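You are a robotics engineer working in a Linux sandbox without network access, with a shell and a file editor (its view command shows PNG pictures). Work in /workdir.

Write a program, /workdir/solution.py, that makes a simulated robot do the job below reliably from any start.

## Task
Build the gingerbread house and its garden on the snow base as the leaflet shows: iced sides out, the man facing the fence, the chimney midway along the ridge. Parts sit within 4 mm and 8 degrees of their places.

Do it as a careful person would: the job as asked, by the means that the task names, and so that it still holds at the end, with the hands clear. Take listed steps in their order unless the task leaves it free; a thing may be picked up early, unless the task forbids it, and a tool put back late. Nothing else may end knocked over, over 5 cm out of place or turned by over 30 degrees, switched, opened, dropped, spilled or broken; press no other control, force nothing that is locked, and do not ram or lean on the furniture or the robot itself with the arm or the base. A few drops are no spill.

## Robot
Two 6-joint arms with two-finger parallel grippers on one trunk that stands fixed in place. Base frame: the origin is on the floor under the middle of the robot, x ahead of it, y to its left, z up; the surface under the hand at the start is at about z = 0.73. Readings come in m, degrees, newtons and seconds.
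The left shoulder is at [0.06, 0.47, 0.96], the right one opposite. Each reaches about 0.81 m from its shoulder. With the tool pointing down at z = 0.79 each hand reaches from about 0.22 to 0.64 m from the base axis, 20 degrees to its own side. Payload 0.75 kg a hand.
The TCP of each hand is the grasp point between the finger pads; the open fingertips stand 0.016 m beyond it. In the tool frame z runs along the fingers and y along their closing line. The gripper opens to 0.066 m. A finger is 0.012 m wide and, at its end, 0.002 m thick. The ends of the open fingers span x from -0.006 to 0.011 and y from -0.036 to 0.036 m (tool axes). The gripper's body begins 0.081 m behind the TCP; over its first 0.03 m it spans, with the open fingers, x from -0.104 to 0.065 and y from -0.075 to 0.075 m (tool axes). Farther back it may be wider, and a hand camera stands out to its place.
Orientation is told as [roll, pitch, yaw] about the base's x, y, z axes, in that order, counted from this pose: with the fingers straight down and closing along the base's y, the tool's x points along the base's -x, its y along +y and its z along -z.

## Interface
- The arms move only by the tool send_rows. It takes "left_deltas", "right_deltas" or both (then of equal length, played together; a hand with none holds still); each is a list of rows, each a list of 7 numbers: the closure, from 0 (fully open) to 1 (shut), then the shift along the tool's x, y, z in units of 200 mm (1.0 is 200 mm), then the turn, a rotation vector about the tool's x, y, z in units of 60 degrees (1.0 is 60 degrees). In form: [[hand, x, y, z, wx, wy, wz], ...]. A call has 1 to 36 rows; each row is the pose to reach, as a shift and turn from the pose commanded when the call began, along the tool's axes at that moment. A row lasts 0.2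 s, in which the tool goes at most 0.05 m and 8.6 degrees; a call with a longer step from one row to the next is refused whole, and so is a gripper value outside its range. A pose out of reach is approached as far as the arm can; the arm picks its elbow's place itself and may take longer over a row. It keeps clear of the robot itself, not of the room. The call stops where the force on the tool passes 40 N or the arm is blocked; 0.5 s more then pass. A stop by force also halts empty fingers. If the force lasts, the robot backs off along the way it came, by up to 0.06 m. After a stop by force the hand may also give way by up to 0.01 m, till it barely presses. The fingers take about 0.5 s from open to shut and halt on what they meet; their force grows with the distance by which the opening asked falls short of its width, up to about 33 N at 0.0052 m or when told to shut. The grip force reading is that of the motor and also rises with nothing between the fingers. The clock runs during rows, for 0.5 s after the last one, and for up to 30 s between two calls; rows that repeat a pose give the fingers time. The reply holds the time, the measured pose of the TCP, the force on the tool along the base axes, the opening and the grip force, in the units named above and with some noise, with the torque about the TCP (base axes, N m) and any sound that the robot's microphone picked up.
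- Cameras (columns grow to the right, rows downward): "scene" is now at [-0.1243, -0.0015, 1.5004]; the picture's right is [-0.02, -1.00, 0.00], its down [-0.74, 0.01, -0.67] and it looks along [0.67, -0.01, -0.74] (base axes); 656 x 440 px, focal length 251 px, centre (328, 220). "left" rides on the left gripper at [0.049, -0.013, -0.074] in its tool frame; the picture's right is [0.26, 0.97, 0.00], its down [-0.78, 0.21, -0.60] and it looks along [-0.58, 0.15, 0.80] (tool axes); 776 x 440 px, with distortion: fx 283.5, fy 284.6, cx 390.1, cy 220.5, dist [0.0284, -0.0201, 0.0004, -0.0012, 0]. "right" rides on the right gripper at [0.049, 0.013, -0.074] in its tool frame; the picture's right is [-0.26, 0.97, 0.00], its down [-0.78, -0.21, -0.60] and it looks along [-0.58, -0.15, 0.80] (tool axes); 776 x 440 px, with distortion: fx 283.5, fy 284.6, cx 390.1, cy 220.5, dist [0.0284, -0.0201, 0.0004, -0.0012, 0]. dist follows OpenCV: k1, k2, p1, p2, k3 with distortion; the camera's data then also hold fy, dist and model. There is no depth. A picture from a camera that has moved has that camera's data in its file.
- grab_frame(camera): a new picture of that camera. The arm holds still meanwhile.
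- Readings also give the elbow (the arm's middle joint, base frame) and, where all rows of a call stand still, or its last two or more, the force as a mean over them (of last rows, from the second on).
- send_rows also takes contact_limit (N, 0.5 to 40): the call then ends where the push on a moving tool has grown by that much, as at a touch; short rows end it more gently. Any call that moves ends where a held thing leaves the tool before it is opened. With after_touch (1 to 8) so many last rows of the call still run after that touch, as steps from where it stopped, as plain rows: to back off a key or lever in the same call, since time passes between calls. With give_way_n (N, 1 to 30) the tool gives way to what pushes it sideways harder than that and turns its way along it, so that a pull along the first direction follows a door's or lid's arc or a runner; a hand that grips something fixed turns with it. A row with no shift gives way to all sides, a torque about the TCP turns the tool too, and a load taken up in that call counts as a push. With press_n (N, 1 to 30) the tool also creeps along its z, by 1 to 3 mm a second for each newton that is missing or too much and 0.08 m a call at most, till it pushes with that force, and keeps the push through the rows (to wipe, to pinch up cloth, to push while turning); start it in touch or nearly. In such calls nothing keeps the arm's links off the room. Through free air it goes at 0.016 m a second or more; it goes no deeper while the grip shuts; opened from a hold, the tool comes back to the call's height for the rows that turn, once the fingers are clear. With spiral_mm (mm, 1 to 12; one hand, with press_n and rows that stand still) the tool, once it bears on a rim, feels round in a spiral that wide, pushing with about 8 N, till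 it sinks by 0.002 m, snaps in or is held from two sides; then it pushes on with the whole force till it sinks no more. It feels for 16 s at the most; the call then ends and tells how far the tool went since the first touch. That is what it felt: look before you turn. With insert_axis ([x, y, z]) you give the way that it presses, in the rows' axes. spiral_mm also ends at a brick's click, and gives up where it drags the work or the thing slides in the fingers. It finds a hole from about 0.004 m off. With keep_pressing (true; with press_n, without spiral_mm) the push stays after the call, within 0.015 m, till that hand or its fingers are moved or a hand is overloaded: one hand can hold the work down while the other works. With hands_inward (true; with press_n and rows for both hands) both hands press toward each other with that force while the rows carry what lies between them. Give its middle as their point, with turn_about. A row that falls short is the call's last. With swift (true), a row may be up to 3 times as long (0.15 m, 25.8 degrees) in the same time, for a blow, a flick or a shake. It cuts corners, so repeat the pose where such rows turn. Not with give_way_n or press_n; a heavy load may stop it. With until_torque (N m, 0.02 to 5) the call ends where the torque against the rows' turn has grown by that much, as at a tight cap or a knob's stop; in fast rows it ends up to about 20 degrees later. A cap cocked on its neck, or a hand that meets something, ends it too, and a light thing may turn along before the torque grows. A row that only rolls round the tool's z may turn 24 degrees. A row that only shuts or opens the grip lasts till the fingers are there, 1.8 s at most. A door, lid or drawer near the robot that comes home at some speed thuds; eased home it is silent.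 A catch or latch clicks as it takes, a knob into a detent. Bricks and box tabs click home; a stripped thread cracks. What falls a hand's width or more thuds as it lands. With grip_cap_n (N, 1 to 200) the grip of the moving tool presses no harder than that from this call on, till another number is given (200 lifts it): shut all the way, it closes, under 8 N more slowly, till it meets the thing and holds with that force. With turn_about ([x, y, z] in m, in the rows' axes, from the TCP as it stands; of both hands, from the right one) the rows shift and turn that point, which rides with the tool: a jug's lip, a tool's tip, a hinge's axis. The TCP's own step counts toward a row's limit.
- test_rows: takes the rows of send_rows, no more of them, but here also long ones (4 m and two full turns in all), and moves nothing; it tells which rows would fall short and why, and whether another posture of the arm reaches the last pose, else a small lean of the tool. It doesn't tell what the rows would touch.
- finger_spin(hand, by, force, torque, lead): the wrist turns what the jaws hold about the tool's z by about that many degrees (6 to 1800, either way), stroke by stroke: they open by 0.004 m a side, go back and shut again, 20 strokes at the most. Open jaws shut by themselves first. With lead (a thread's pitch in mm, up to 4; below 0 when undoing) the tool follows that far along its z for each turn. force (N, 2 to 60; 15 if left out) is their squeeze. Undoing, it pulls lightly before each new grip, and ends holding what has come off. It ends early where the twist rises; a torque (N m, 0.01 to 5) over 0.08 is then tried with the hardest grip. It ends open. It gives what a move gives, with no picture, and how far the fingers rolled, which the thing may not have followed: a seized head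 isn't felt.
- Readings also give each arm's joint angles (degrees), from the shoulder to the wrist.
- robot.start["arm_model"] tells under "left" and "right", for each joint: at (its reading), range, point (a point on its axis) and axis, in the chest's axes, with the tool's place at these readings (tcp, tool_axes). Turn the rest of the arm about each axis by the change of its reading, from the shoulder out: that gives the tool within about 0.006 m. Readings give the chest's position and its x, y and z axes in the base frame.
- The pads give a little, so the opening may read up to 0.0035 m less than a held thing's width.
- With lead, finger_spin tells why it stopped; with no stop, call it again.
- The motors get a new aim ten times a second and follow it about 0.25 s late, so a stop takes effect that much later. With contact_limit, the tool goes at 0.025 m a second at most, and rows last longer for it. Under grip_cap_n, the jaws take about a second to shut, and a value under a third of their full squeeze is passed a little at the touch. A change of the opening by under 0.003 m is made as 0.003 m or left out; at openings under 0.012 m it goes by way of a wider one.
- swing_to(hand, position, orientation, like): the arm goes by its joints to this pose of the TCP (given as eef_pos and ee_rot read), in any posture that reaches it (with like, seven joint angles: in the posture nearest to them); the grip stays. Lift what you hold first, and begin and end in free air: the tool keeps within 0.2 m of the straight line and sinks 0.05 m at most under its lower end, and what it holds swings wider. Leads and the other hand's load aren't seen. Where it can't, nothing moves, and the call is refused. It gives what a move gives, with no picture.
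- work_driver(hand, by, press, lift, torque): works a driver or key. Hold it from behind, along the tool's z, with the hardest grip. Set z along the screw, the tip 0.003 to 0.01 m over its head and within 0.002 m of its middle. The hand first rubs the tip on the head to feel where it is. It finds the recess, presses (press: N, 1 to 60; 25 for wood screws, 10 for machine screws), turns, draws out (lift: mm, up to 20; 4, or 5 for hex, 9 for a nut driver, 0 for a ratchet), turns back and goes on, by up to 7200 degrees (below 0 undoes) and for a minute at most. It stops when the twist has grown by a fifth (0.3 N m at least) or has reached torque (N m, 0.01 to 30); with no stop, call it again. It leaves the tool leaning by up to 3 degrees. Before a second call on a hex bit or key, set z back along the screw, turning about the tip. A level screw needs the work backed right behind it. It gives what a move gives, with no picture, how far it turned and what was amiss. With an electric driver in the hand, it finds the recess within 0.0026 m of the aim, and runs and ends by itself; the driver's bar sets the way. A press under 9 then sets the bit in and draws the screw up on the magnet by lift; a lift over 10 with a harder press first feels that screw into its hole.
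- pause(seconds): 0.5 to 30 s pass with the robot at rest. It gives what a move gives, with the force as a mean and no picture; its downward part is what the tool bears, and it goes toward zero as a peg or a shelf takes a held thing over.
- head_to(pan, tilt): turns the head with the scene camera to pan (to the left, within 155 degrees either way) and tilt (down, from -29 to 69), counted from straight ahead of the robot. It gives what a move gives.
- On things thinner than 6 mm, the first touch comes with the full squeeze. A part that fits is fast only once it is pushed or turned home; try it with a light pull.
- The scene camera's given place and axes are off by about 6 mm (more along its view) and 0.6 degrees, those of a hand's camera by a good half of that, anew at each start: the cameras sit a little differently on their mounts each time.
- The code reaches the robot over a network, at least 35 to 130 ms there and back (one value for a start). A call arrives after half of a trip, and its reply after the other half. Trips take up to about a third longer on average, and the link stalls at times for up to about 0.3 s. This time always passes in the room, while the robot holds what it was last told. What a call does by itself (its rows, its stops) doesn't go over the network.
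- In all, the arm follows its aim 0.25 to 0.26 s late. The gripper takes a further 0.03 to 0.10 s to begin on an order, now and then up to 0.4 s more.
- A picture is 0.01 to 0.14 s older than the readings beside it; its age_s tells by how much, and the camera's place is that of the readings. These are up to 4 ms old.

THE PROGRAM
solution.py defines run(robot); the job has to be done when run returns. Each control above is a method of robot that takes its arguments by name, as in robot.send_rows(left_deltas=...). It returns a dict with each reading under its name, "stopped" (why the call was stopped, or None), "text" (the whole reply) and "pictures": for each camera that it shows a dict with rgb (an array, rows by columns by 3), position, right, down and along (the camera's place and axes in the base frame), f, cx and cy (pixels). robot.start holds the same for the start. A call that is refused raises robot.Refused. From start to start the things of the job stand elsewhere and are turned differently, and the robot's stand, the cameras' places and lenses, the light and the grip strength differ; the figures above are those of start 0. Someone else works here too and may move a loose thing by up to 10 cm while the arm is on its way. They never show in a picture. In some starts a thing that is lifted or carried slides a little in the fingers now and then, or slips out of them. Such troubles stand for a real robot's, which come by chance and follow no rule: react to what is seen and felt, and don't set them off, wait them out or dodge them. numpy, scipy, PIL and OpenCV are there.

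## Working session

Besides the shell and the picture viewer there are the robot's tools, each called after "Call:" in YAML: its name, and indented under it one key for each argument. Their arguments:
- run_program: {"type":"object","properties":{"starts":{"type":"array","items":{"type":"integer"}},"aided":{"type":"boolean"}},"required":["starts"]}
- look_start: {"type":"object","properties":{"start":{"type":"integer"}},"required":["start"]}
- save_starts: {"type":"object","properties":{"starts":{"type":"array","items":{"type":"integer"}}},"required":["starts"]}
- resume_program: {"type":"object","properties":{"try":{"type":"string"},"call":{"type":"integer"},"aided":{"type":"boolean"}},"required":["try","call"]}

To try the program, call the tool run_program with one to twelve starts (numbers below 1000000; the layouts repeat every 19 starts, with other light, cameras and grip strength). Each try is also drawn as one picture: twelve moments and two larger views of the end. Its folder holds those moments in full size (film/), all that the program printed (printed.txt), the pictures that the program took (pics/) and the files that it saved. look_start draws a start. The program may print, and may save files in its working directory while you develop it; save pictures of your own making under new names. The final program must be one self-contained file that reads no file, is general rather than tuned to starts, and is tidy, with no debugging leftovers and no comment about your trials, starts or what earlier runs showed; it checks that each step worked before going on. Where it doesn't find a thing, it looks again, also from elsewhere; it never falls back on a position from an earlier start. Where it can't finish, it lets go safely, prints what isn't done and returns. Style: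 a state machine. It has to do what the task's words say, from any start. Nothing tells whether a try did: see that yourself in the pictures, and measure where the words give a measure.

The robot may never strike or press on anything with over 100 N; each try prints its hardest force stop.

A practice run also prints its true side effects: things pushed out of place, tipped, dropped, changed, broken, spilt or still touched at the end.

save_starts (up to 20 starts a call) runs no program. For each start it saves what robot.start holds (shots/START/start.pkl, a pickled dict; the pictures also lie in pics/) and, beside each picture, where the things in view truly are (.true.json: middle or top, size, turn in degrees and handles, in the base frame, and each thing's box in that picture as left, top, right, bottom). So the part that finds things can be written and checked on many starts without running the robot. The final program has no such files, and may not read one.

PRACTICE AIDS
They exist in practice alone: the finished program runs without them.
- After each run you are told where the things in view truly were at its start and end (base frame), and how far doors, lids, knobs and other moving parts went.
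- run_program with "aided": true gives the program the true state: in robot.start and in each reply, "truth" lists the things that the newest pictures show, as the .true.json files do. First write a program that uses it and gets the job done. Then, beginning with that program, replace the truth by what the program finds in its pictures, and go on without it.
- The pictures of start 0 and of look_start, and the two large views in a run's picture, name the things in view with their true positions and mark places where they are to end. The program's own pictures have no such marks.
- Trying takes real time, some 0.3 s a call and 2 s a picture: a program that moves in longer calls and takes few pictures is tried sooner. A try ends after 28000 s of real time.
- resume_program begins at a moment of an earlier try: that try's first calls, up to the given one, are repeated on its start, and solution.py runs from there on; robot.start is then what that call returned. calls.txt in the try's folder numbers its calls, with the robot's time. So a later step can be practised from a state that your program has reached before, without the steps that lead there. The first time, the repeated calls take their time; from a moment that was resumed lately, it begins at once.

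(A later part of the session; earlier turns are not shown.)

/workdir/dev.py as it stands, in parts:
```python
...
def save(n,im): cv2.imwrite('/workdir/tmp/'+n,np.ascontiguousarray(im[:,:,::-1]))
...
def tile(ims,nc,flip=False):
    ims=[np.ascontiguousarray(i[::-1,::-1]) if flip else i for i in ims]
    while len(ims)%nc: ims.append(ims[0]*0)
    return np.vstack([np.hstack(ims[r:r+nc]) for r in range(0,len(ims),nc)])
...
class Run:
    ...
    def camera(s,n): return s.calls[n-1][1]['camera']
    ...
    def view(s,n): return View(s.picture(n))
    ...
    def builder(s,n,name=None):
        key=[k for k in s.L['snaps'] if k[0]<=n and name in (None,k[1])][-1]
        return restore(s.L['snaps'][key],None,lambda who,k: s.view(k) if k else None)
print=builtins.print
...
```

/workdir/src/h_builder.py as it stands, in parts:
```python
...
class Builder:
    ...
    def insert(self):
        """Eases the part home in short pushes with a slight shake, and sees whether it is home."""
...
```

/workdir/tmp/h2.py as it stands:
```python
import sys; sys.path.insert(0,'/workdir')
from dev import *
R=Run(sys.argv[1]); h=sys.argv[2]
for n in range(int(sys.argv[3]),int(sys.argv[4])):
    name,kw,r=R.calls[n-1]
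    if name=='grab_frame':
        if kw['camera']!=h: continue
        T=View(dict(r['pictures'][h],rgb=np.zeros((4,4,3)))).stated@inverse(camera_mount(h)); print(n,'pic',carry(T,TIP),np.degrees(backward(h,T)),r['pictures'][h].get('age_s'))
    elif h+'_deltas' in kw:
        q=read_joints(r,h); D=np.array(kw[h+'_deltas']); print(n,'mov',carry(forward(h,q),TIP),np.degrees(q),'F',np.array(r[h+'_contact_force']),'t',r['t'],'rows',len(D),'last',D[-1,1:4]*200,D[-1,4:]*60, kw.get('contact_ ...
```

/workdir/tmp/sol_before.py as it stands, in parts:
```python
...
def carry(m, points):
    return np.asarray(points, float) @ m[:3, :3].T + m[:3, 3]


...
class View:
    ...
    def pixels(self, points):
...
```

```bash
cd /workdir && awk '/RESULT left lollipop True/{f=1} f' runs/063_start351/trace.txt | grep -v "nudge" | cut -c1-170 | sed -n 1,135p
```

```text
    RESULT left lollipop True jams 0 [1.  0.1] [ 0.4 -0.3  0.8] true None
CHOOSE [left lollipop] call 852 t=1282 real=2324 cpu=173
    grasp right [-3.7 29.  -0.  90.   0.   0. ] 0.0 final [ 360.7 -328.6  758.1]
APPROACH [left fence] call 852 t=1282 real=2324 cpu=173
      garden rack ok | #854r e38 q0.76 s158 z1.3 d1.1/0.4
      fence ok | #854r e13 q0.70 s29 z2.4 d1.1/2.1
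      garden rack ok | #856r e41 q0.78 s165 z2.3 d0.8/0.3
      fence ok | #856r e16 q0.82 s35 z1.0 d0.6/4.3
GRIP [left fence] call 856 t=1290 real=2332 cpu=174
      fence ok | #863r e18 q0.94 s21 z1.3 d0.9/1.7
    held [ 0.8 -0.2 -1.2  1.6  0.5  0.3] 5.9
STEER [left fence] call 863 t=1300 real=2345 cpu=174
BRING [left fence] call 863 t=1300 real=2345 cpu=174
POST [left fence] call 866 t=1309 real=2358 cpu=174
      base ok | #869l e45 q0.96 s89 z0.9 d1.2/0.2 | #870r e45 q0.86 s109 z1.3 d1.0/0.4
      fence ok | #869l e40 q0.98 s44 z1.3 d0.8/0.7 | #870r e21 q0.91 s18 z2.3 d0.9/1.0
    held [ 0.8 -0.  -0.3  0.8 -0.  -0.1] 5.9
ALIGN [left fence] call 870 t=1315 real=2369 cpu=175
      base ok | #872l e46 q0.99 s54 z0.3 d0.1/0.0 | #873r e32 q0.75 s74 z0.8 d0.2/0.1
      fence ok | #872l e38 q0.96 s38 z0.6 d0.2/0.2 | #873r e24 q0.93 s22 z0.8 d0.1/0.2
      seat #874 [ 0.9 12.6  0.2 -0.1  0.   0. ] [-2.3, -3.2, -0.2]
    held [ 0.8 -0.  -0.3  0.7 -0.1 -0.1] 5.9
INSERT [left fence] call 875 t=1320 real=2376 cpu=176
      seat #875 [-0.  13.4 -0.2 -0.1 -0.1 -0.2] [-2.0, -1.7, -0.6]
      seat #876 [-1.2 10.7 -1.8  0.4  0.2  0. ] [-2.9, -3.7, 9.2]
      seat #877 [-1.5 10.5 -3.2  0.7 -0.1 -0.1] [-1.3, -1.9, 14.3]
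      base ok | #878l e43 q0.99 s47 z0.5 d0.4/0.1 | #879r e22 q0.65 s68 z1.8 d0.6/0.1
      fence ok | #878l e33 q0.91 s35 z0.9 d0.3/0.1 | #879r e19 q0.87 s22 z2.4 d0.3/0.6
      seat #879 [-1.5 10.6 -2.5  0.2 -0.  -0.2] 
    held [ 0.8 -0.2 -0.2  1.3 -0.1 -0.2] 6.1
ALIGN [left fence] call 879 t=1326 real=2397 cpu=177
      base ok | #881l e45 q0.98 s52 z0.4 d0.2/0.0 | #882r e31 q0.74 s69 z1.2 d0.3/0.1
      fence ok | #881l e37 q0.96 s37 z0.8 d0.2/0.3 | #882r e27 q0.97 s22 z0.9 d0.2/0.2
      seat #883 [ 1.5 14.   0.7 -0.  -0.   0.2] [2.3, 4.7, -1.8]
    held [ 0.8 -0.1 -0.1  1.5 -0.2 -0.3] 5.9
INSERT [left fence] call 889 t=1335 real=2414 cpu=178
      seat #889 [-0.3 14.7 -0.9  0.3  0.2 -0. ] [-0.8, -0.4, -0.5]
      seat #890 [-1.2 10.8 -1.6  0.4 -0.  -0. ] [-1.7, -2.6, 8.1]
      seat #891 [-1.5 10.8 -2.5  0.7  0.  -0. ] [-1.3, -4.0, 12.4]
      seat #892 [-2.  10.6 -5.3  1.1  0.2 -0.3] [-0.1, 0.3, 11.9]
      base ok | #893l e42 q0.99 s47 z0.5 d0.3/0.0 | #894r e34 q0.77 s68 z0.8 d0.3/0.0
      fence ok | #893l e35 q0.97 s34 z0.8 d0.2/0.2 | #894r e27 q0.99 s22 z0.7 d0.1/0.3
      seat #894 [-1.7 10.9 -5.4  0.8  0.2 -0.4] 
    held [ 0.8 -0.1  0.1  1.7 -0.2 -0.3] 6.1
ALIGN [left fence] call 894 t=1345 real=2444 cpu=178
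      base ok | #896l e46 q0.99 s51 z0.4 d0.1/0.0 | #897r e30 q0.73 s68 z1.0 d0.2/0.1
      fence ok | #896l e39 q0.98 s39 z0.6 d0.1/0.3 | #897r e27 q1.00 s22 z1.5 d0.2/0.3
      seat #898 [-0.3 14.6  1.4 -0.1 -0.1  0.2] [-2.4, -4.1, 0.7]
    held [ 0.8 -0.1  0.2  1.4 -0.4 -0.3] 5.9
INSERT [left fence] call 900 t=1351 real=2457 cpu=179
      seat #900 [-0.4 14.8 -0.2  0.2 -0.1  0.1] [0.4, 0.2, -0.1]
      seat #901 [-1.2  6.8 -0.2  0.   0.  -0.2] [-1.8, -1.5, 1.8]
      seat #902 [-0.4 -0.  -0.2 -0.   0.  -0. ] [-0.4, -0.5, 6.6]
      base ok | #903l e43 q0.99 s49 z0.1 d0.1/0.0 | #904r e30 q0.73 s69 z0.8 d0.3/0.1
      fence ok | #903l e26 q0.89 s26 z0.6 d0.2/0.0 | #904r e21 q0.97 s15 z0.7 d0.1/0.2
      seat #904 [-0.3 -0.2 -0.1 -0.   0.  -0.3] 
    held [ 0.8 -0.1  0.2  1.5 -0.2 -0.4] 6.1
RELEASE [left fence] call 904 t=1355 real=2471 cpu=181
INSPECT [left fence] call 906 t=1360 real=2479 cpu=181
      base ok | #907l e44 q0.98 s50 z0.6 d0.0/0.1 | #908r e47 q0.85 s109 z1.3 d0.6/0.2
      fence ok | #907l e34 q0.96 s38 z0.6 d0.7/0.4 | #908r e22 q0.86 s34 z1.7 d0.6/1.4
    RESULT left fence True jams 3 [0.5 1.4] [-0.2  0.4 -0.4] true None
CHOOSE [left fence] call 908 t=1360 real=2481 cpu=181
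    grasp right [-2.3 29.3 -0.  89.9 -3.9 -3.9] 0.0 final [ 360.8 -231.   757.9]
APPROACH [right fence] call 908 t=1360 real=2481 cpu=181
      garden rack ok | #910r e32 q0.69 s195 z1.4 d0.8/0.3
      fence ok | #910r e20 q0.81 s30 z1.7 d0.6/1.7
      garden rack ok | #912r e32 q0.70 s183 z1.3 d0.7/0.4
      fence ok | #912r e19 q0.77 s27 z1.4 d0.5/0.4
GRIP [right fence] call 912 t=1365 real=2487 cpu=183
      fence ok | #917r e23 q0.94 s17 z1.0 d0.6/1.3
    held [ 0.3 -0.2  1.   1.2 -0.1 -0.3] 5.9
STEER [right fence] call 917 t=1374 real=2504 cpu=183
BRING [right fence] call 917 t=1374 real=2504 cpu=183
POST [right fence] call 919 t=1377 real=2509 cpu=183
      base ok | #921l e39 q0.74 s203 z0.9 d1.2/0.1 | #922r e47 q0.93 s85 z0.8 d0.6/0.3
      fence ok | #921l e11 q0.69 s18 z1.6 d0.9/0.8 | #922r e23 q0.93 s23 z2.2 d0.3/0.5
    held [ 0.2 -0.2  1.8  0.5  0.1 -0. ] 5.9
ALIGN [right fence] call 922 t=1384 real=2521 cpu=184
      base ok | #924l e40 q0.72 s204 z0.8 d0.3/0.0 | #925r e33 q0.95 s31 z0.6 d0.1/0.1
      fence ok | #924l e11 q0.66 s17 z0.8 d0.1/0.1 | #925r e19 q0.88 s18 z0.5 d0.1/0.1
      seat #926 [-0.7 14.  -0.9  0.  -0.   0.1] [-3.3, -3.0, 0.7]
    held [ 0.3 -0.2  1.9  0.5  0.1  0.1] 5.9
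INSERT [right fence] call 932 t=1393 real=2536 cpu=185
      seat #932 [-0.6 15.1  0.7 -0.4  0.1 -0.2] [0.8, 1.8, -1.4]
      seat #933 [-1.1  7.1  0.2 -0.2  0.1 -0.3] [-0.8, -0.6, 1.7]
      seat #934 [ 1.  -0.  -0.1 -0.   0.2  0. ] [0.1, -0.3, 8.3]
      base ok | #935l e39 q0.72 s201 z0.5 d0.4/0.0 | #936r e32 q0.95 s32 z0.6 d0.4/0.1
      fence ok | #935l e7 q0.65 s13 z1.8 d0.3/0.5 | #936r e21 q0.98 s21 z1.3 d0.2/0.5
      seat #936 [ 0.4  0.1 -0.3 -0.2  0.4 -0.3] 
    held [ 0.3 -0.2  1.8  0.8  0.4  0.3] 6.1
RELEASE [right fence] call 936 t=1398 real=2554 cpu=186
INSPECT [right fence] call 938 t=1403 real=2561 cpu=186
      base ok | #939l e41 q0.73 s203 z0.5 d0.2/0.0 | #940r e48 q0.94 s73 z1.1 d0.6/0.2
      fence ok | #939l e11 q0.66 s22 z2.1 d1.2/1.6 | #940r e20 q0.86 s35 z1.2 d1.5/1.5
    RESULT right fence True jams 1 [1.3 1.6] [ 0.7  0.3 -1. ] true None
CHOOSE [right fence] call 940 t=1403 real=2563 cpu=186
REVIEW [None] call 940 t=1403 real=2563 cpu=186
      base ok | #942l e56 q0.96 s110 z0.7 d0.9/0.2
      garden rack ok | #942l e34 q0.84 s53 z2.0 d1.2/0.5
      block ok | #942l e2 q1.00 s1 z0.1 d0.1/0.0
      mat NO | #942l e-4 q0.56 s36 z5.5 d2.1/0.5
      wall ok | #942l e3 q0.96 s2 z0.5 d0.2/0.1
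      wall ok | #942l e1 q0.46 s3 z0.3 d0.1/0.0
      back gable ok | #942l e1 q0.68 s2 z0.4 d0.3/0.2
      roof ok | #942l e40 q0.78 s109 z1.6 d0.5/0.4
      roof ok | #942l e16 q0.70 s26 z1.7 d0.6/0.6
      chimney ok | #942l e31 q0.94 s30 z0.9 d0.3/0.2
      forked tree ok | #942l e12 q0.87 s10 z0.9 d0.3/0.2
      forked tree ok | #942l e6 q0.83 s5 z0.3 d0.1/0.1
      pointed tree ok | #942l e7 q0.96 s5 z0.5 d0.2/0.2
      pointed tree ok | #942l e11 q0.81 s12 z1.9 d0.8/0.5
      man NO | #942l e-3 q0.00 s3 z0.0 d0.0/0.0
      lollipop NO | #942l e0 q0.00 s2 z0.0 d0.2/0.0
      lollipop ok | #942l e18 q1.00 s12 z0.3 d0.1/0.0
      fence ok | #942l e23 q0.93 s19 z0.6 d0.2/0.1
      fence ok | #942l e18 q0.91 s15 z0.8 d0.2/0.3
      base ok | #946r e44 q0.85 s96 z1.1 d0.6/0.3
      plate rack ok | #946r e34 q0.85 s63 z1.3 d5.9/0.4
      garden rack ok | #946r e20 q0.84 s22 z0.4 d0.3/0.0
      mat ok | #946r e15 q0.71 s36 z4.2 d2.6/0.6
      wall ok | #946r e1 q0.85 s1 z0.7 d0.3/0.2
      wall ok | #946r e3 q0.79 s4 z1.1 d0.5/0.3
      back gable ok | #946r e2 q0.69 s3 z0.5 d0.3/0.1
      front gable ok | #946r e38 q0.92 s55 z2.1 d0.9/0.5
      roof ok | #946r e2 q0.45 s11 z0.4 d0.1/0.1
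      roof ok | #946r e26 q0.74 s61 z2.7 d1.1/0.5
      chimney ok | #946r e35 q0.97 s34 z1.5 d0.5/0.5
      forked tree ok | #946r e7 q0.94 s5 z0.3 d0.1/0.0
      forked tree ok | #946r e12 q0.98 s8 z0.4 d0.1/0.2
      pointed tree ok | #946r e7 q0.74 s8 z0.3 d0.1/0.1
      pointed tree ok | #946r e5 q0.84 s4 z0.6 d0.3/0.1
      man NO | #946r e-12 q0.00 s15 z0.0 d0.0/0.0
      lollipop ok | #946r e13 q0.79 s12 z0.7 d0.2/0.2
      lollipop ok | #946r e12 q0.77 s12 z0.4 d0.2/0.2
```

```bash
cd /workdir && grep -n "^[A-Z]\|RESULT\|grasp" runs/063_start351/trace.txt | awk '/\[man\]/{f=1} f' | cut -c1-110 | grep -v "STEER\|CHOOSE\|RELEASE" | sed -n 1,75p
```

```text
533:APPROACH [man] call 494 t=792 real=1363 cpu=113
538:GRIP [man] call 499 t=798 real=1371 cpu=114
542:BRING [man] call 504 t=806 real=1383 cpu=114
543:POST [man] call 507 t=820 real=1404 cpu=115
547:ALIGN [man] call 510 t=825 real=1416 cpu=116
553:INSERT [man] call 516 t=831 real=1429 cpu=117
562:ALIGN [man] call 521 t=840 real=1456 cpu=118
568:INSERT [man] call 525 t=844 real=1467 cpu=118
577:INSPECT [man] call 531 t=853 real=1486 cpu=119
580:    RESULT man True jams 2 [1.2 2. ] [-1.1 -0.3 -0.1] true None
582:BEGIN_SEARCH [right lollipop] call 533 t=853 real=1489 cpu=120
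585:SCAN [right lollipop] call 536 t=863 real=1497 cpu=120
590:EXAMINE [right lollipop] call 539 t=870 real=1504 cpu=121
601:BEGIN_SEARCH [right lollipop] call 543 t=883 real=1519 cpu=126
604:SCAN [right lollipop] call 545 t=890 real=1525 cpu=127
609:SCAN [right lollipop] call 547 t=897 real=1532 cpu=128
614:EXAMINE [right lollipop] call 550 t=908 real=1543 cpu=129
626:    grasp right [  0.9   1.6  10.5 139.3  80.4 -37.3] 0.7 final [ 644.7 -318.6  758.8]
627:APPROACH [right lollipop] call 554 t=922 real=1565 cpu=137
632:GRIP [right lollipop] call 558 t=933 real=1575 cpu=137
636:BRING [right lollipop] call 563 t=940 real=1586 cpu=137
637:POST [right lollipop] call 565 t=946 real=1594 cpu=137
641:ALIGN [right lollipop] call 568 t=951 real=1606 cpu=139
648:BALANCE [right lollipop] call 575 t=959 real=1618 cpu=139
664:INSPECT [right lollipop] call 586 t=971 real=1652 cpu=140
667:    RESULT right lollipop False jams 0 [4.1 7.2] [-1.6 -3.7  0.6] true None
669:    grasp right [ -0.    1.8  10.5 110.4 110.4 -29.6] 0.7 final [552.5 -13.2 773.9]
670:APPROACH [right lollipop] call 588 t=971 real=1659 cpu=142
675:GRIP [right lollipop] call 592 t=977 real=1667 cpu=143
679:BRING [right lollipop] call 597 t=984 real=1678 cpu=143
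680:POST [right lollipop] call 599 t=987 real=1683 cpu=143
684:ALIGN [right lollipop] call 601 t=987 real=1687 cpu=144
692:BALANCE [right lollipop] call 609 t=996 real=1701 cpu=144
708:INSPECT [right lollipop] call 618 t=1007 real=1733 cpu=145
711:    RESULT right lollipop False jams 0 [4.7 8.9] [2.7 3.8 0.7] true None
713:    grasp right [  0.9   3.5  10.  118.9  91.2 -43.3] 1.3 final [560.4 -10.  773.7]
714:APPROACH [right lollipop] call 620 t=1007 real=1738 cpu=147
719:GRIP [right lollipop] call 624 t=1013 real=1745 cpu=148
723:BRING [right lollipop] call 629 t=1020 real=1756 cpu=148
724:POST [right lollipop] call 631 t=1024 real=1762 cpu=148
728:ALIGN [right lollipop] call 633 t=1024 real=1768 cpu=149
737:BALANCE [right lollipop] call 642 t=1034 real=1786 cpu=150
751:INSPECT [right lollipop] call 652 t=1045 real=1817 cpu=151
754:    RESULT right lollipop False jams 0 [3.5 6.8] [0.  3.4 0.6] true None
756:    grasp right [  2.5   2.5  10.  144.5  59.8 -52.6] 1.3 final [558.1  -8.4 773.8]
757:APPROACH [right lollipop] call 654 t=1045 real=1820 cpu=153
762:GRIP [right lollipop] call 659 t=1052 real=1826 cpu=153
766:BRING [right lollipop] call 664 t=1059 real=1836 cpu=153
767:POST [right lollipop] call 666 t=1062 real=1841 cpu=153
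771:ALIGN [right lollipop] call 668 t=1062 real=1845 cpu=154
778:BALANCE [right lollipop] call 675 t=1070 real=1858 cpu=155
794:INSPECT [right lollipop] call 686 t=1082 real=1895 cpu=155
797:    RESULT right lollipop True jams 0 [1.2 0.6] [-0.7 -0.7  0.7] true None
799:    grasp right [ -3.3 -11.4  -2.2 -54.8  36.8  47.2] 1.2  [ 618.2 -141.   745.5]
800:APPROACH [left lollipop] call 688 t=1082 real=1899 cpu=157
805:GRIP [left lollipop] call 692 t=1088 real=1905 cpu=157
809:HAND_OVER [left lollipop] call 697 t=1096 real=1917 cpu=157
810:    grasp left [ -3.2   1.9  10.  173.9 -46.6  -0. ] 0.0 final [292.7  58.1 908.8]
811:APPROACH [left lollipop] call 699 t=1110 real=1936 cpu=159
814:GRIP [left lollipop] call 705 t=1118 real=1950 cpu=160
818:BRING [left lollipop] call 712 t=1126 real=1963 cpu=160
819:POST [left lollipop] call 715 t=1139 real=1980 cpu=161
823:ALIGN [left lollipop] call 719 t=1146 real=1991 cpu=161
830:BALANCE [left lollipop] call 727 t=1154 real=2003 cpu=162
844:INSPECT [left lollipop] call 736 t=1164 real=2031 cpu=162
847:    RESULT left lollipop False jams 0 [3.9 7. ] [-3.9 -0.   0.5] true None
849:    grasp left [  -0.5    1.8   10.5 -137.6  105.6   12. ] 0.1 final [383.1 125.5 775.3]
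850:APPROACH [left lollipop] call 738 t=1164 real=2033 cpu=163
855:GRIP [left lollipop] call 742 t=1168 real=2038 cpu=163
859:BRING [left lollipop] call 748 t=1177 real=2052 cpu=163
860:POST [left lollipop] call 750 t=1179 real=2056 cpu=164
864:ALIGN [left lollipop] call 752 t=1179 real=2059 cpu=164
872:ALIGN [left lollipop] call 767 t=1194 real=2102 cpu=165
880:BALANCE [left lollipop] call 778 t=1206 real=2130 cpu=166
892:BRING [left lollipop] call 789 t=1217 real=2167 cpu=166
```

```bash
cd /workdir && cat > tmp/track.py <<'E'
import sys; sys.path.insert(0,'/workdir')
from dev import *
R=Run(sys.argv[1]); a,b=int(sys.argv[2]),int(sys.argv[3]); name=sys.argv[4]; step=int(sys.argv[5]) if len(sys.argv)>5 else 1
B=R.builder(a); spot=[s for s in B.spots if s.name==name][0]
P=carry(spot.local,(0,25,0)) if spot.kind!='lollipop' else spot.local[:3,3]-20*Z
ims=[]
seen={}
for o in R.obs:
    if o['name']=='base' and a<=o['n']<=b and o['ok']: seen[o['n']]=o['place']
for n,place in list(seen.items())[::step]:
    v=R.view(n); pc=carry(place,P[None]); 
    if pc[0,2]<30: continue
    px=v.pixels(pc)[0]
    if not (10<px[0]<v.rgb.shape[1]-10 and 10<px[1]<430): continue
    r=int(283*55/np.linalg.norm(pc))
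    im=cv2.getRectSubPix(np.ascontiguousarray(v.rgb.astype(np.uint8)),(2*r,2*r),tuple(float(x) for x in px)); im=cv2.resize(im,(170,170),interpolation=cv2.INTER_CUBIC)
    cv2.putText(im,'%d%s'%(n,R.camera(n)[0]),(3,16),0,0.55,(0,0,255),2); ims.append(im)
print(len(ims)); save('m.png',tile(ims[:66],11))
E
python3 tmp/track.py 063_start351 531 950 man
```

```text
81
```

View /workdir/tmp/m.png

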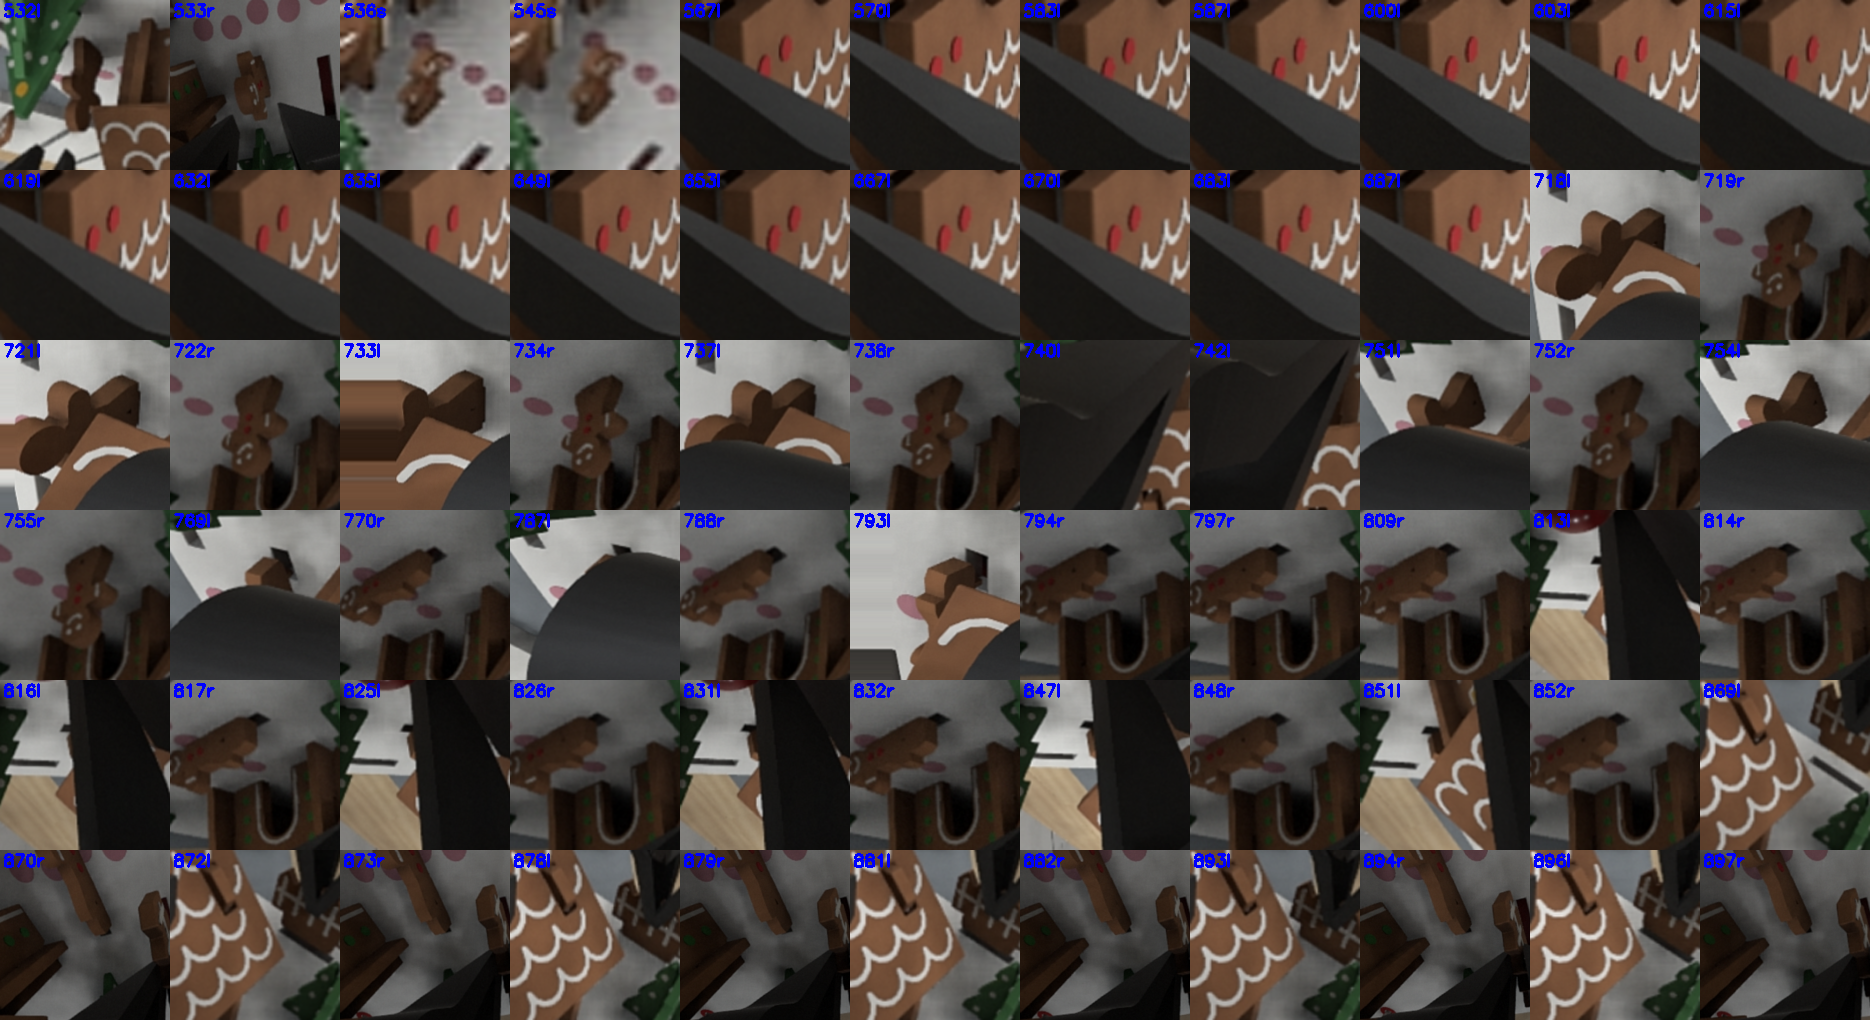

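```bash
cd /workdir && python3 tmp/h2.py 063_start351 left 752 771; python3 tmp/h2.py 063_start351 right 752 771; sed -n 864,880p runs/063_start351/trace.txt; python3 show.py 063_start351 755,770,754,769 1 2 - raw
```

```text
753 mov [392.91 122.19 814.64] [-45.8   27.53  97.66  -1.3   41.86  -7.61] F [ 1.1 -0.3  1. ] t 1181.2 rows 2 last [ 3.89 -0.05 12.04] [-0.14 -0.11 -0.23] None
754 pic [392.77 122.64 814.4 ] [-45.82  27.46  97.84  -1.14  41.69  -7.81] 0.042
756 mov [392.5  122.5  811.15] [-45.81  27.84  97.92  -1.3   41.31  -7.61] F [ 1.1 -0.9  1.7] t 1183.0 rows 2 last [1.6  0.16 3.56] [-0.25 -0.07 -0.05] None
757 mov [393.32 122.99 810.4 ] [-45.88  27.88  98.06  -0.71  40.97  -8.21] F [-0.4 -0.5 -0.4] t 1183.8 rows 1 last [-6.14  0.08 -7.  ] [ 0.14 -1.25  0.01] None
758 mov [393.19 121.97 810.61] [-45.88  27.88  98.02  -1.01  40.85  -8.13] F [ 1.1 -0.1  0.1] t 1184.6 rows 1 last [-0.14 -1.2  -0.  ] [ 0.34 -0.04 -0.39] None
759 mov [393.33 121.58 807.65] [-45.91  28.25  98.07  -1.01  40.4   -8.3 ] F [-0.5  0.8  1.3] t 1186.1 rows 4 last [5.47 1.34 8.79] [-0.3   1.3   0.09] None
760 mov [393.09 121.84 807.49] [-45.91  28.38  97.8   -0.99  40.89  -8.51] F [-1.8  1.4  6.9] t 1187.5 rows 4 last [1.61 0.3  2.96] [-0.06  0.38 -0.01] None
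761 mov [394.38 120.53 807.34] [-45.91  28.44  97.83  -0.99  40.29  -8.5 ] F [0.1 0.5 9.1] t 1188.9 rows 4 last [1.61 0.3  2.96] [-0.06  0.38 -0.01] None
762 mov [393.93 120.98 807.24] [-45.9   28.44  97.82  -1.    40.49  -8.4 ] F [ 0.9 -1.5  5. ] t 1189.8 rows 1 last [-0.93  0.13 -5.92] [-0.09 -0.12  0.14] None
763 mov [391.85 124.07 806.21] [-45.91  28.47  97.83  -0.7   41.44  -8.39] F [-0.9  2.   0.5] t 1190.7 rows 1 last [ 1.48  0.26 -0.01] [-0.07  0.42  0.02] None
764 mov [391.17 122.64 806.08] [-46.    28.47  97.89  -1.01  41.19  -8.51] F [0.  0.9 0.7] t 1191.5 rows 1 last [-1.8  -1.31 -0.01] [ 0.38 -0.52 -0.34] None
765 mov [391.25 122.59 806.  ] [-46.    28.49  97.87  -1.    41.18  -8.21] F [0.4 0.2 2.2] t 1192.3 rows 1 last [-0.44  1.06 -0.  ] [-0.3  -0.13  0.36] None
766 mov [392.32 123.28 805.42] [-45.97  28.52  97.98  -0.59  40.88  -8.6 ] F [ 1.3 -0.8  1.7] t 1193.1 rows 1 last [-0.27  0.34 -0.  ] [-0.1  -0.08  0.12] None
767 mov [389.85 125.53 797.8 ] [-46.02  29.41  98.    -0.53  41.1   -8.61] F [-1.   0.5  0.9] t 1194.5 rows 4 last [5.5  0.56 8.81] [-0.1   1.33 -0.13] None
768 mov [391.15 123.63 811.5 ] [-46.07  27.7   98.02  -0.48  41.7   -8.99] F [ 2.5 -0.8 -2.8] t 1196.3 rows 6 last [-12.3   -2.82 -26.47] [ 0.43 -3.18 -0.08] None
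769 pic [391.5  123.79 811.81] [-46.08  27.66  98.01  -0.3   41.69  -9.23] 0.052
752 pic [244.54  48.84 885.22] [ 77.04  25.84  91.11 -29.24  38.42  57.51] 0.03
755 pic [244.54  48.84 885.12] [ 77.04  25.85  91.12 -29.25  38.41  57.52] 0.02
770 pic [244.63  49.12 884.7 ] [ 77.04  25.95  91.04 -29.24  38.41  57.52] 0.03
ALIGN [left lollipop] call 752 t=1179 real=2059 cpu=164
      base ok | #754l e42 q0.90 s69 z1.5 d0.4/0.1 | #755r e62 q0.93 s168 z0.3 d0.1/0.0
      lollipop ok | #754l e25 q0.86 s26 z0.6 d0.2/0.3 | #755r e13 q0.88 s11 z0.4 d0.1/0.2
      seat #756 [ 0.1  0.4 14.6 -0.  -0.3 -0.2] [1.1, -0.9, 1.7]
      nudge #758 2 [0.5 1.1] [ 0.  -0.1]
      nudge #766 5 [-1.9 -2.7] [ 0.4 -0.5]
      seat #767 [ 0.  -5.   1.3 -1.5 -0.   0.2] [-1.0, 0.5, 0.9]
    held [-0.8 -0.3  0.3  1.2 -2.2 -0. ] 21.1
ALIGN [left lollipop] call 767 t=1194 real=2102 cpu=165
      base ok | #769l e41 q0.90 s63 z0.8 d0.6/0.1 | #770r e56 q0.89 s168 z2.0 d0.7/0.1
      lollipop ok | #769l e23 q0.92 s26 z0.5 d0.9/1.9 | #770r e12 q0.89 s10 z0.7 d1.1/2.1
      seat #771 [ 0.4 -0.4 13.2  0.3 -0.1 -0.2] [-3.1, 2.9, -0.4]
      nudge #773 2 [0.4 1.3] [-0.3  0. ]
      nudge #775 1 [-1.1 -0.8] [-0.2 -0.4]
      seat #778 [ 0.5  3.   8.9  0.2  0.1 -0.1] [-2.2, 2.8, 10.5]
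    held [-0.3 -0.3  0.5  0.3 -0.2  0.1] 21.1
BALANCE [left lollipop] call 778 t=1206 real=2130 cpu=166
```

View /workdir/tmp/m.png

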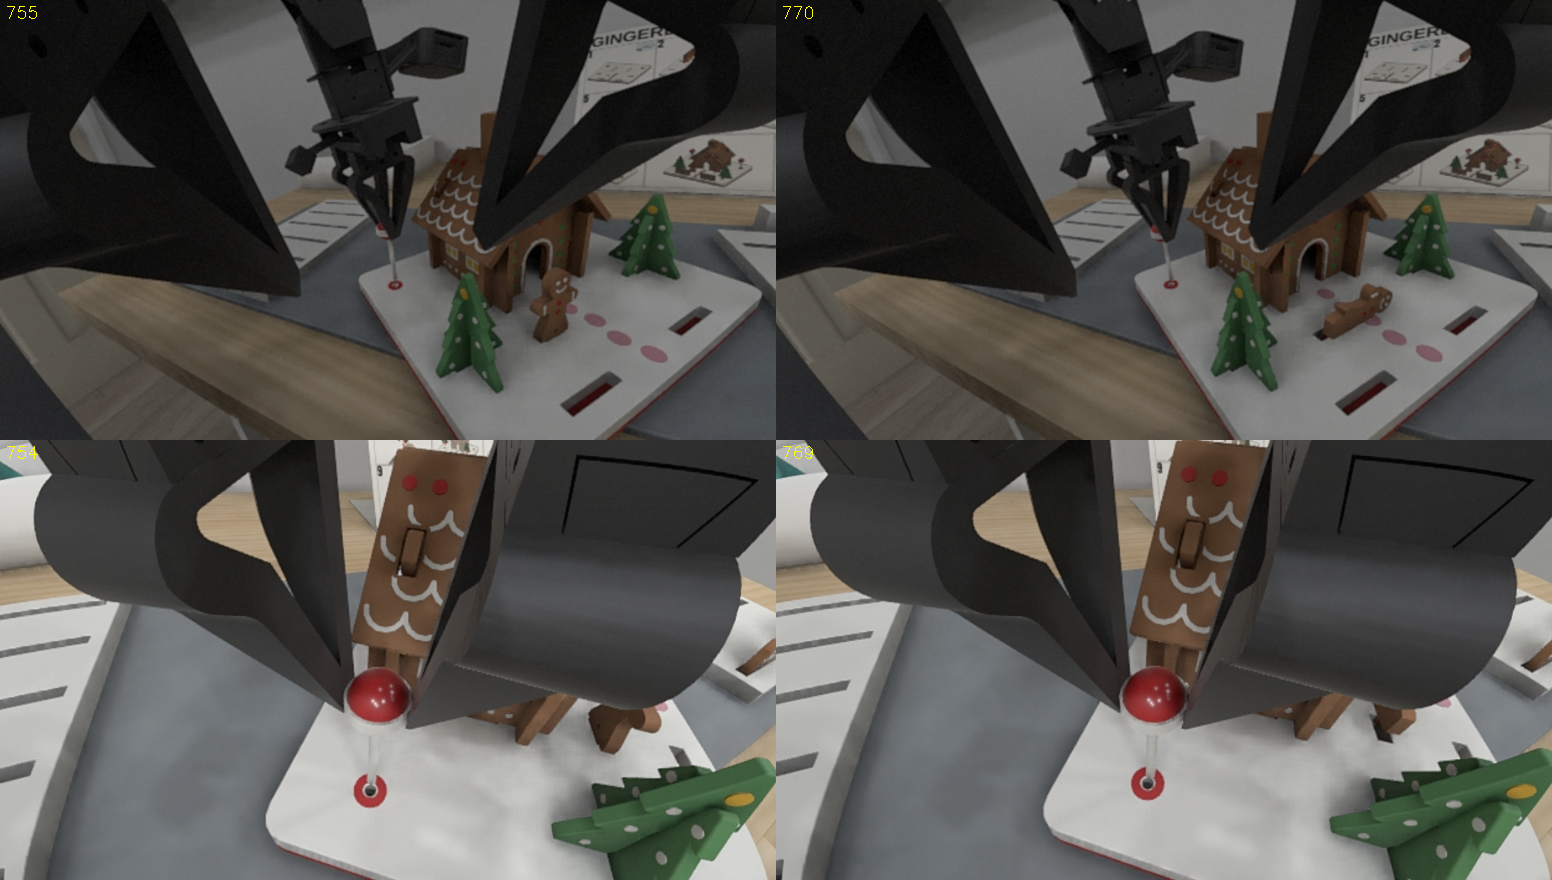

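```bash
cd /workdir && awk '/^REVIEW/{f=1} f' runs/063_start351/trace.txt | grep -v "nudge\|wall ok\|roof ok\|gable ok\|tree ok\|chimney ok\|rack ok\|block ok\|fence ok\|mat ok" | cut -c1-190 | sed -n 12,150p
```

```text
      back gable NO | #948r e-0 q0.41 s3 z1.0 d0.7/0.4
      man NO | #948r e-15 q0.03 s22 z0.3 d0.1/0.1
      lollipop ok | #948r e7 q0.80 s7 z0.9 d0.4/0.3
      lollipop ok | #948r e11 q0.86 s9 z0.4 d0.1/0.2
    errors [('left wall', 0.6, 0.7), ('right wal', 0.7, 0.6), ('back gabl', 1.6, 1.4), ('front gab', 0.1, 0.8), ('left roof', 2.2, 0.2), ('right roo', 2.4, 0.5), ('chimney', 1.0, 0.3), ('lef
CHOOSE [None] call 948 t=1432 real=2594 cpu=193
BEGIN_SEARCH [man] call 948 t=1432 real=2594 cpu=193
      base ok | #951s e8 q0.52 s45 z2.5 d2.0/0.3
SCAN [man] call 951 t=1443 real=2603 cpu=194
      base ok | #953r e43 q0.84 s107 z1.0 d1.4/0.3
EXAMINE [man] call 953 t=1450 real=2609 cpu=195
      base ok | #955r e52 q0.88 s178 z0.9 d0.5/0.2
      base ok | #957l e45 q0.92 s82 z0.9 d1.0/0.2
    berths [-10, -25]
    identify man near [388.3 -35.7 761.5] e36 [387.2 -35.4 760.7] [-6.1 -7.9 -0.6] 
CHOOSE [man] call 957 t=1460 real=2624 cpu=201
    grasp right [ -28.6   29.9   12.7 -158.4    6.1  -57.7] 5.9  [387.2 -35.4 760.7]
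APPROACH [man] call 957 t=1460 real=2624 cpu=201
      man ok | #959r e24 q0.87 s33 z1.5 d3.1/4.0
      mat NO | #961r e0 q0.00 s4 z0.0 d0.0/0.0
      man ok | #961r e30 q0.85 s40 z0.6 d0.5/0.4
GRIP [man] call 961 t=1473 real=2635 cpu=202
   STOP 966 stopped in row 9 (right hand): the held thing left the tool; the commanded pose is now the measured one
dropped: man
NOTE_DROP [man] call 966 t=1480 real=2652 cpu=202
CHOOSE [man] call 967 t=1482 real=2656 cpu=202
BEGIN_SEARCH [man] call 967 t=1482 real=2656 cpu=202
      base NO | #970s e-8 q0.24 s45 z0.8 d0.4/0.1
SCAN [man] call 970 t=1492 real=2665 cpu=203
      base ok | #973r e46 q0.86 s163 z1.4 d5.6/2.0
EXAMINE [man] call 973 t=1499 real=2673 cpu=204
      base ok | #976l e37 q0.82 s86 z0.5 d0.1/0.2
      base ok | #978r e44 q0.88 s91 z1.2 d0.9/0.3
    berths [-16, -38]
    identify man near [395.9 -34.5 759.6] e46 [393.5 -37.2 763.4] [6.1 7.8 1.3] 
CHOOSE [man] call 978 t=1514 real=2692 cpu=209
    grasp right [ 28.6  34.1 -12.7 -59.9 -17.3 164.5] 5.9  [393.5 -37.2 763.4]
APPROACH [man] call 978 t=1514 real=2693 cpu=210
      man ok | #981r e6 q0.62 s20 z1.3 d3.4/1.6
      mat NO | #983r e0 q0.00 s2 z0.0 d0.0/0.0
      man ok | #983r e13 q0.73 s20 z0.8 d0.4/0.2
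GRIP [man] call 983 t=1530 real=2707 cpu=210
dropped: man
NOTE_DROP [man] call 989 t=1543 real=2741 cpu=210
CHOOSE [man] call 990 t=1545 real=2742 cpu=211
BEGIN_SEARCH [man] call 990 t=1545 real=2742 cpu=211
      base ok | #993s e15 q0.61 s42 z2.0 d1.4/0.2
SCAN [man] call 993 t=1554 real=2752 cpu=211
      base ok | #996r e53 q0.90 s104 z0.9 d1.6/0.3
EXAMINE [man] call 996 t=1563 real=2761 cpu=213
      base ok | #999l e36 q0.82 s84 z0.7 d0.9/0.2
      base ok | #1001r e48 q0.84 s190 z1.1 d0.7/0.4
    berths [-8, -33]
    identify man near [393.6 -35.9 762. ] e43 [393.7 -37.3 763.1] [-6.1 -7.9 -0.4] 
CHOOSE [man] call 1001 t=1580 real=2781 cpu=218
    grasp right [-28.6  34.1  12.7 158.4   6.1  57.7] 5.9  [393.7 -37.3 763.1]
APPROACH [man] call 1001 t=1580 real=2782 cpu=218
      man ok | #1003r e24 q0.83 s41 z1.2 d1.9/4.0
      mat NO | #1005r e0 q0.00 s3 z0.0 d0.0/0.0
      man ok | #1005r e31 q0.83 s45 z0.9 d0.6/0.3
GRIP [man] call 1005 t=1591 real=2791 cpu=219
   STOP 1011 stopped in row 5 (right hand): the held thing left the tool; the commanded pose is now the measured one
dropped: man
NOTE_DROP [man] call 1011 t=1598 real=2801 cpu=219
CHOOSE [man] call 1012 t=1600 real=2803 cpu=219
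BEGIN_SEARCH [man] call 1012 t=1600 real=2803 cpu=219
      base ok | #1015s e18 q0.63 s44 z1.3 d0.8/0.2
SCAN [man] call 1015 t=1610 real=2809 cpu=220
      base ok | #1018r e56 q0.91 s161 z0.8 d1.1/0.3
EXAMINE [man] call 1018 t=1618 real=2815 cpu=221
      base ok | #1021l e36 q0.82 s83 z1.0 d0.4/0.3
      base ok | #1023r e53 q0.87 s186 z0.9 d1.0/0.3
    berths [-8, -38]
    identify man near [393.7 -35.5 761.8] e37 [392.9 -35.7 762.1] [6.3 7.7 1.4] 
CHOOSE [man] call 1023 t=1635 real=2829 cpu=226
    grasp right [ 28.6  34.1 -12.7 -59.9 -17.3 164.5] 5.9  [392.9 -35.7 762.1]
APPROACH [man] call 1023 t=1635 real=2830 cpu=227
      man ok | #1025r e8 q0.66 s19 z1.2 d3.3/1.2
      mat NO | #1027r e0 q0.00 s2 z0.0 d0.0/0.0
      man ok | #1027r e14 q0.75 s19 z0.4 d0.4/0.1
GRIP [man] call 1027 t=1646 real=2838 cpu=228
dropped: man
NOTE_DROP [man] call 1034 t=1656 real=2851 cpu=228
CHOOSE [man] call 1035 t=1658 real=2852 cpu=228
BEGIN_SEARCH [man] call 1035 t=1658 real=2852 cpu=228
      base ok | #1038s e17 q0.62 s44 z1.0 d0.8/0.2
SCAN [man] call 1038 t=1668 real=2858 cpu=228
      base ok | #1041r e43 q0.84 s103 z0.5 d0.3/0.2
EXAMINE [man] call 1041 t=1676 real=2864 cpu=230
      base ok | #1044l e39 q0.85 s83 z0.8 d0.6/0.2
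      base ok | #1046r e48 q0.84 s189 z1.0 d0.8/0.4
    berths [-8, -34]
    identify man near [392.8 -35.3 761.9] e41 [393.5 -37.4 762.2] [-6.2 -7.9  0.1] 
CHOOSE [man] call 1046 t=1693 real=2879 cpu=235
    grasp right [ -28.6   29.9   12.7 -158.4    6.1  -57.7] 5.9  [393.5 -37.4 762.2]
APPROACH [man] call 1046 t=1693 real=2880 cpu=235
      man ok | #1048r e17 q0.71 s41 z0.9 d1.4/2.8
      mat NO | #1050r e0 q0.00 s4 z0.0 d0.0/0.0
      man ok | #1050r e32 q0.89 s38 z1.3 d1.5/1.0
GRIP [man] call 1050 t=1706 real=2888 cpu=236
blocked: the finger tips met something
BACK_OFF [man] call 1055 t=1710 real=2892 cpu=236
CHOOSE [man] call 1057 t=1715 real=2900 cpu=236
    grasp right [ -28.6   31.    11.8 -163.8    3.1  -59.6] 4.6  [393.7 -37.4 762.3]
APPROACH [man] call 1057 t=1715 real=2901 cpu=237
      man ok | #1059r e30 q0.86 s36 z0.5 d0.4/0.1
      man ok | #1061r e29 q0.82 s43 z0.6 d0.2/0.3
GRIP [man] call 1061 t=1718 real=2904 cpu=237
      man ok | #1069r e4 q0.47 s59 z1.2 d1.5/3.1
    held [ 2.4  0.1  4.6  2.4 -0.4  2. ] 8.6
STEER [man] call 1069 t=1727 real=2920 cpu=237
HAND_OVER [man] call 1069 t=1727 real=2920 cpu=237
blocked: no clear way
BACK_OFF [man] call 1070 t=1732 real=2934 cpu=239
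   STOP 1072 stopped in row 3 (right hand): the held thing left the tool; the commanded pose is now the measured one
dropped: man
NOTE_DROP [man] call 1072 t=1737 real=2946 cpu=239
CHOOSE [man] call 1073 t=1739 real=2948 cpu=239
REVIEW [None] call 1073 t=1739 real=2948 cpu=239
      base ok | #1075l e27 q0.75 s101 z1.5 d17.5/6.0
      lollipop ok | #1075l e5 q0.98 s5 z1.9 d5.8/1.2
      lollipop ok | #1075l e8 q0.84 s12 z2.4 d2.1/8.6
      base ok | #1079r e52 q0.91 s95 z1.0 d1.2/0.3
      lollipop ok | #1079r e10 q0.83 s11 z1.2 d1.6/2.0
      lollipop ok | #1079r e12 q0.81 s14 z0.9 d2.4/1.1
      base ok | #1081l e51 q0.98 s68 z1.7 d1.1/0.4
      lollipop ok | #1081l e14 q0.90 s15 z1.9 d3.3/10.3
    errors [('left wall', 0.6, 0.6), ('right wal', 0.6, 0.6), ('back gabl', 0.9, 0.3), ('front gab', 0.3, 0.6), ('left roof', 2.4, 0.6), ('right roo', 2.4, 1.1), ('chimney', 2.6, 0.9), ('lef
CHOOSE [None] call 1081 t=1761 real=2969 cpu=246
    grasp right [  1.3   1.3  10.5 151.2  62.6 -40.5] 0.7 final [561.5 -10.  773.4]
APPROACH [right lollipop] call 1081 t=1761 real=2970 cpu=246
      base ok | #1083r e30 q0.91 s37 z0.9 d1.0/0.1
      lollipop ok | #1083r e22 q0.91 s21 z1.3 d0.7/2.6
      base ok | #1085r e38 q0.94 s45 z0.7 d0.5/0.1
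      lollipop ok | #1085r e30 q0.88 s31 z0.4 d0.2/2.0
GRIP [right lollipop] call 1085 t=1772 real=2977 cpu=247
      lollipop ok | #1090r e25 q0.78 s39 z0.9 d0.8/1.3
    held [-0.6  0.2  0.2 -1.2  0.9  0.3] 20.3
STEER [right lollipop] call 1090 t=1780 real=2987 cpu=247
```

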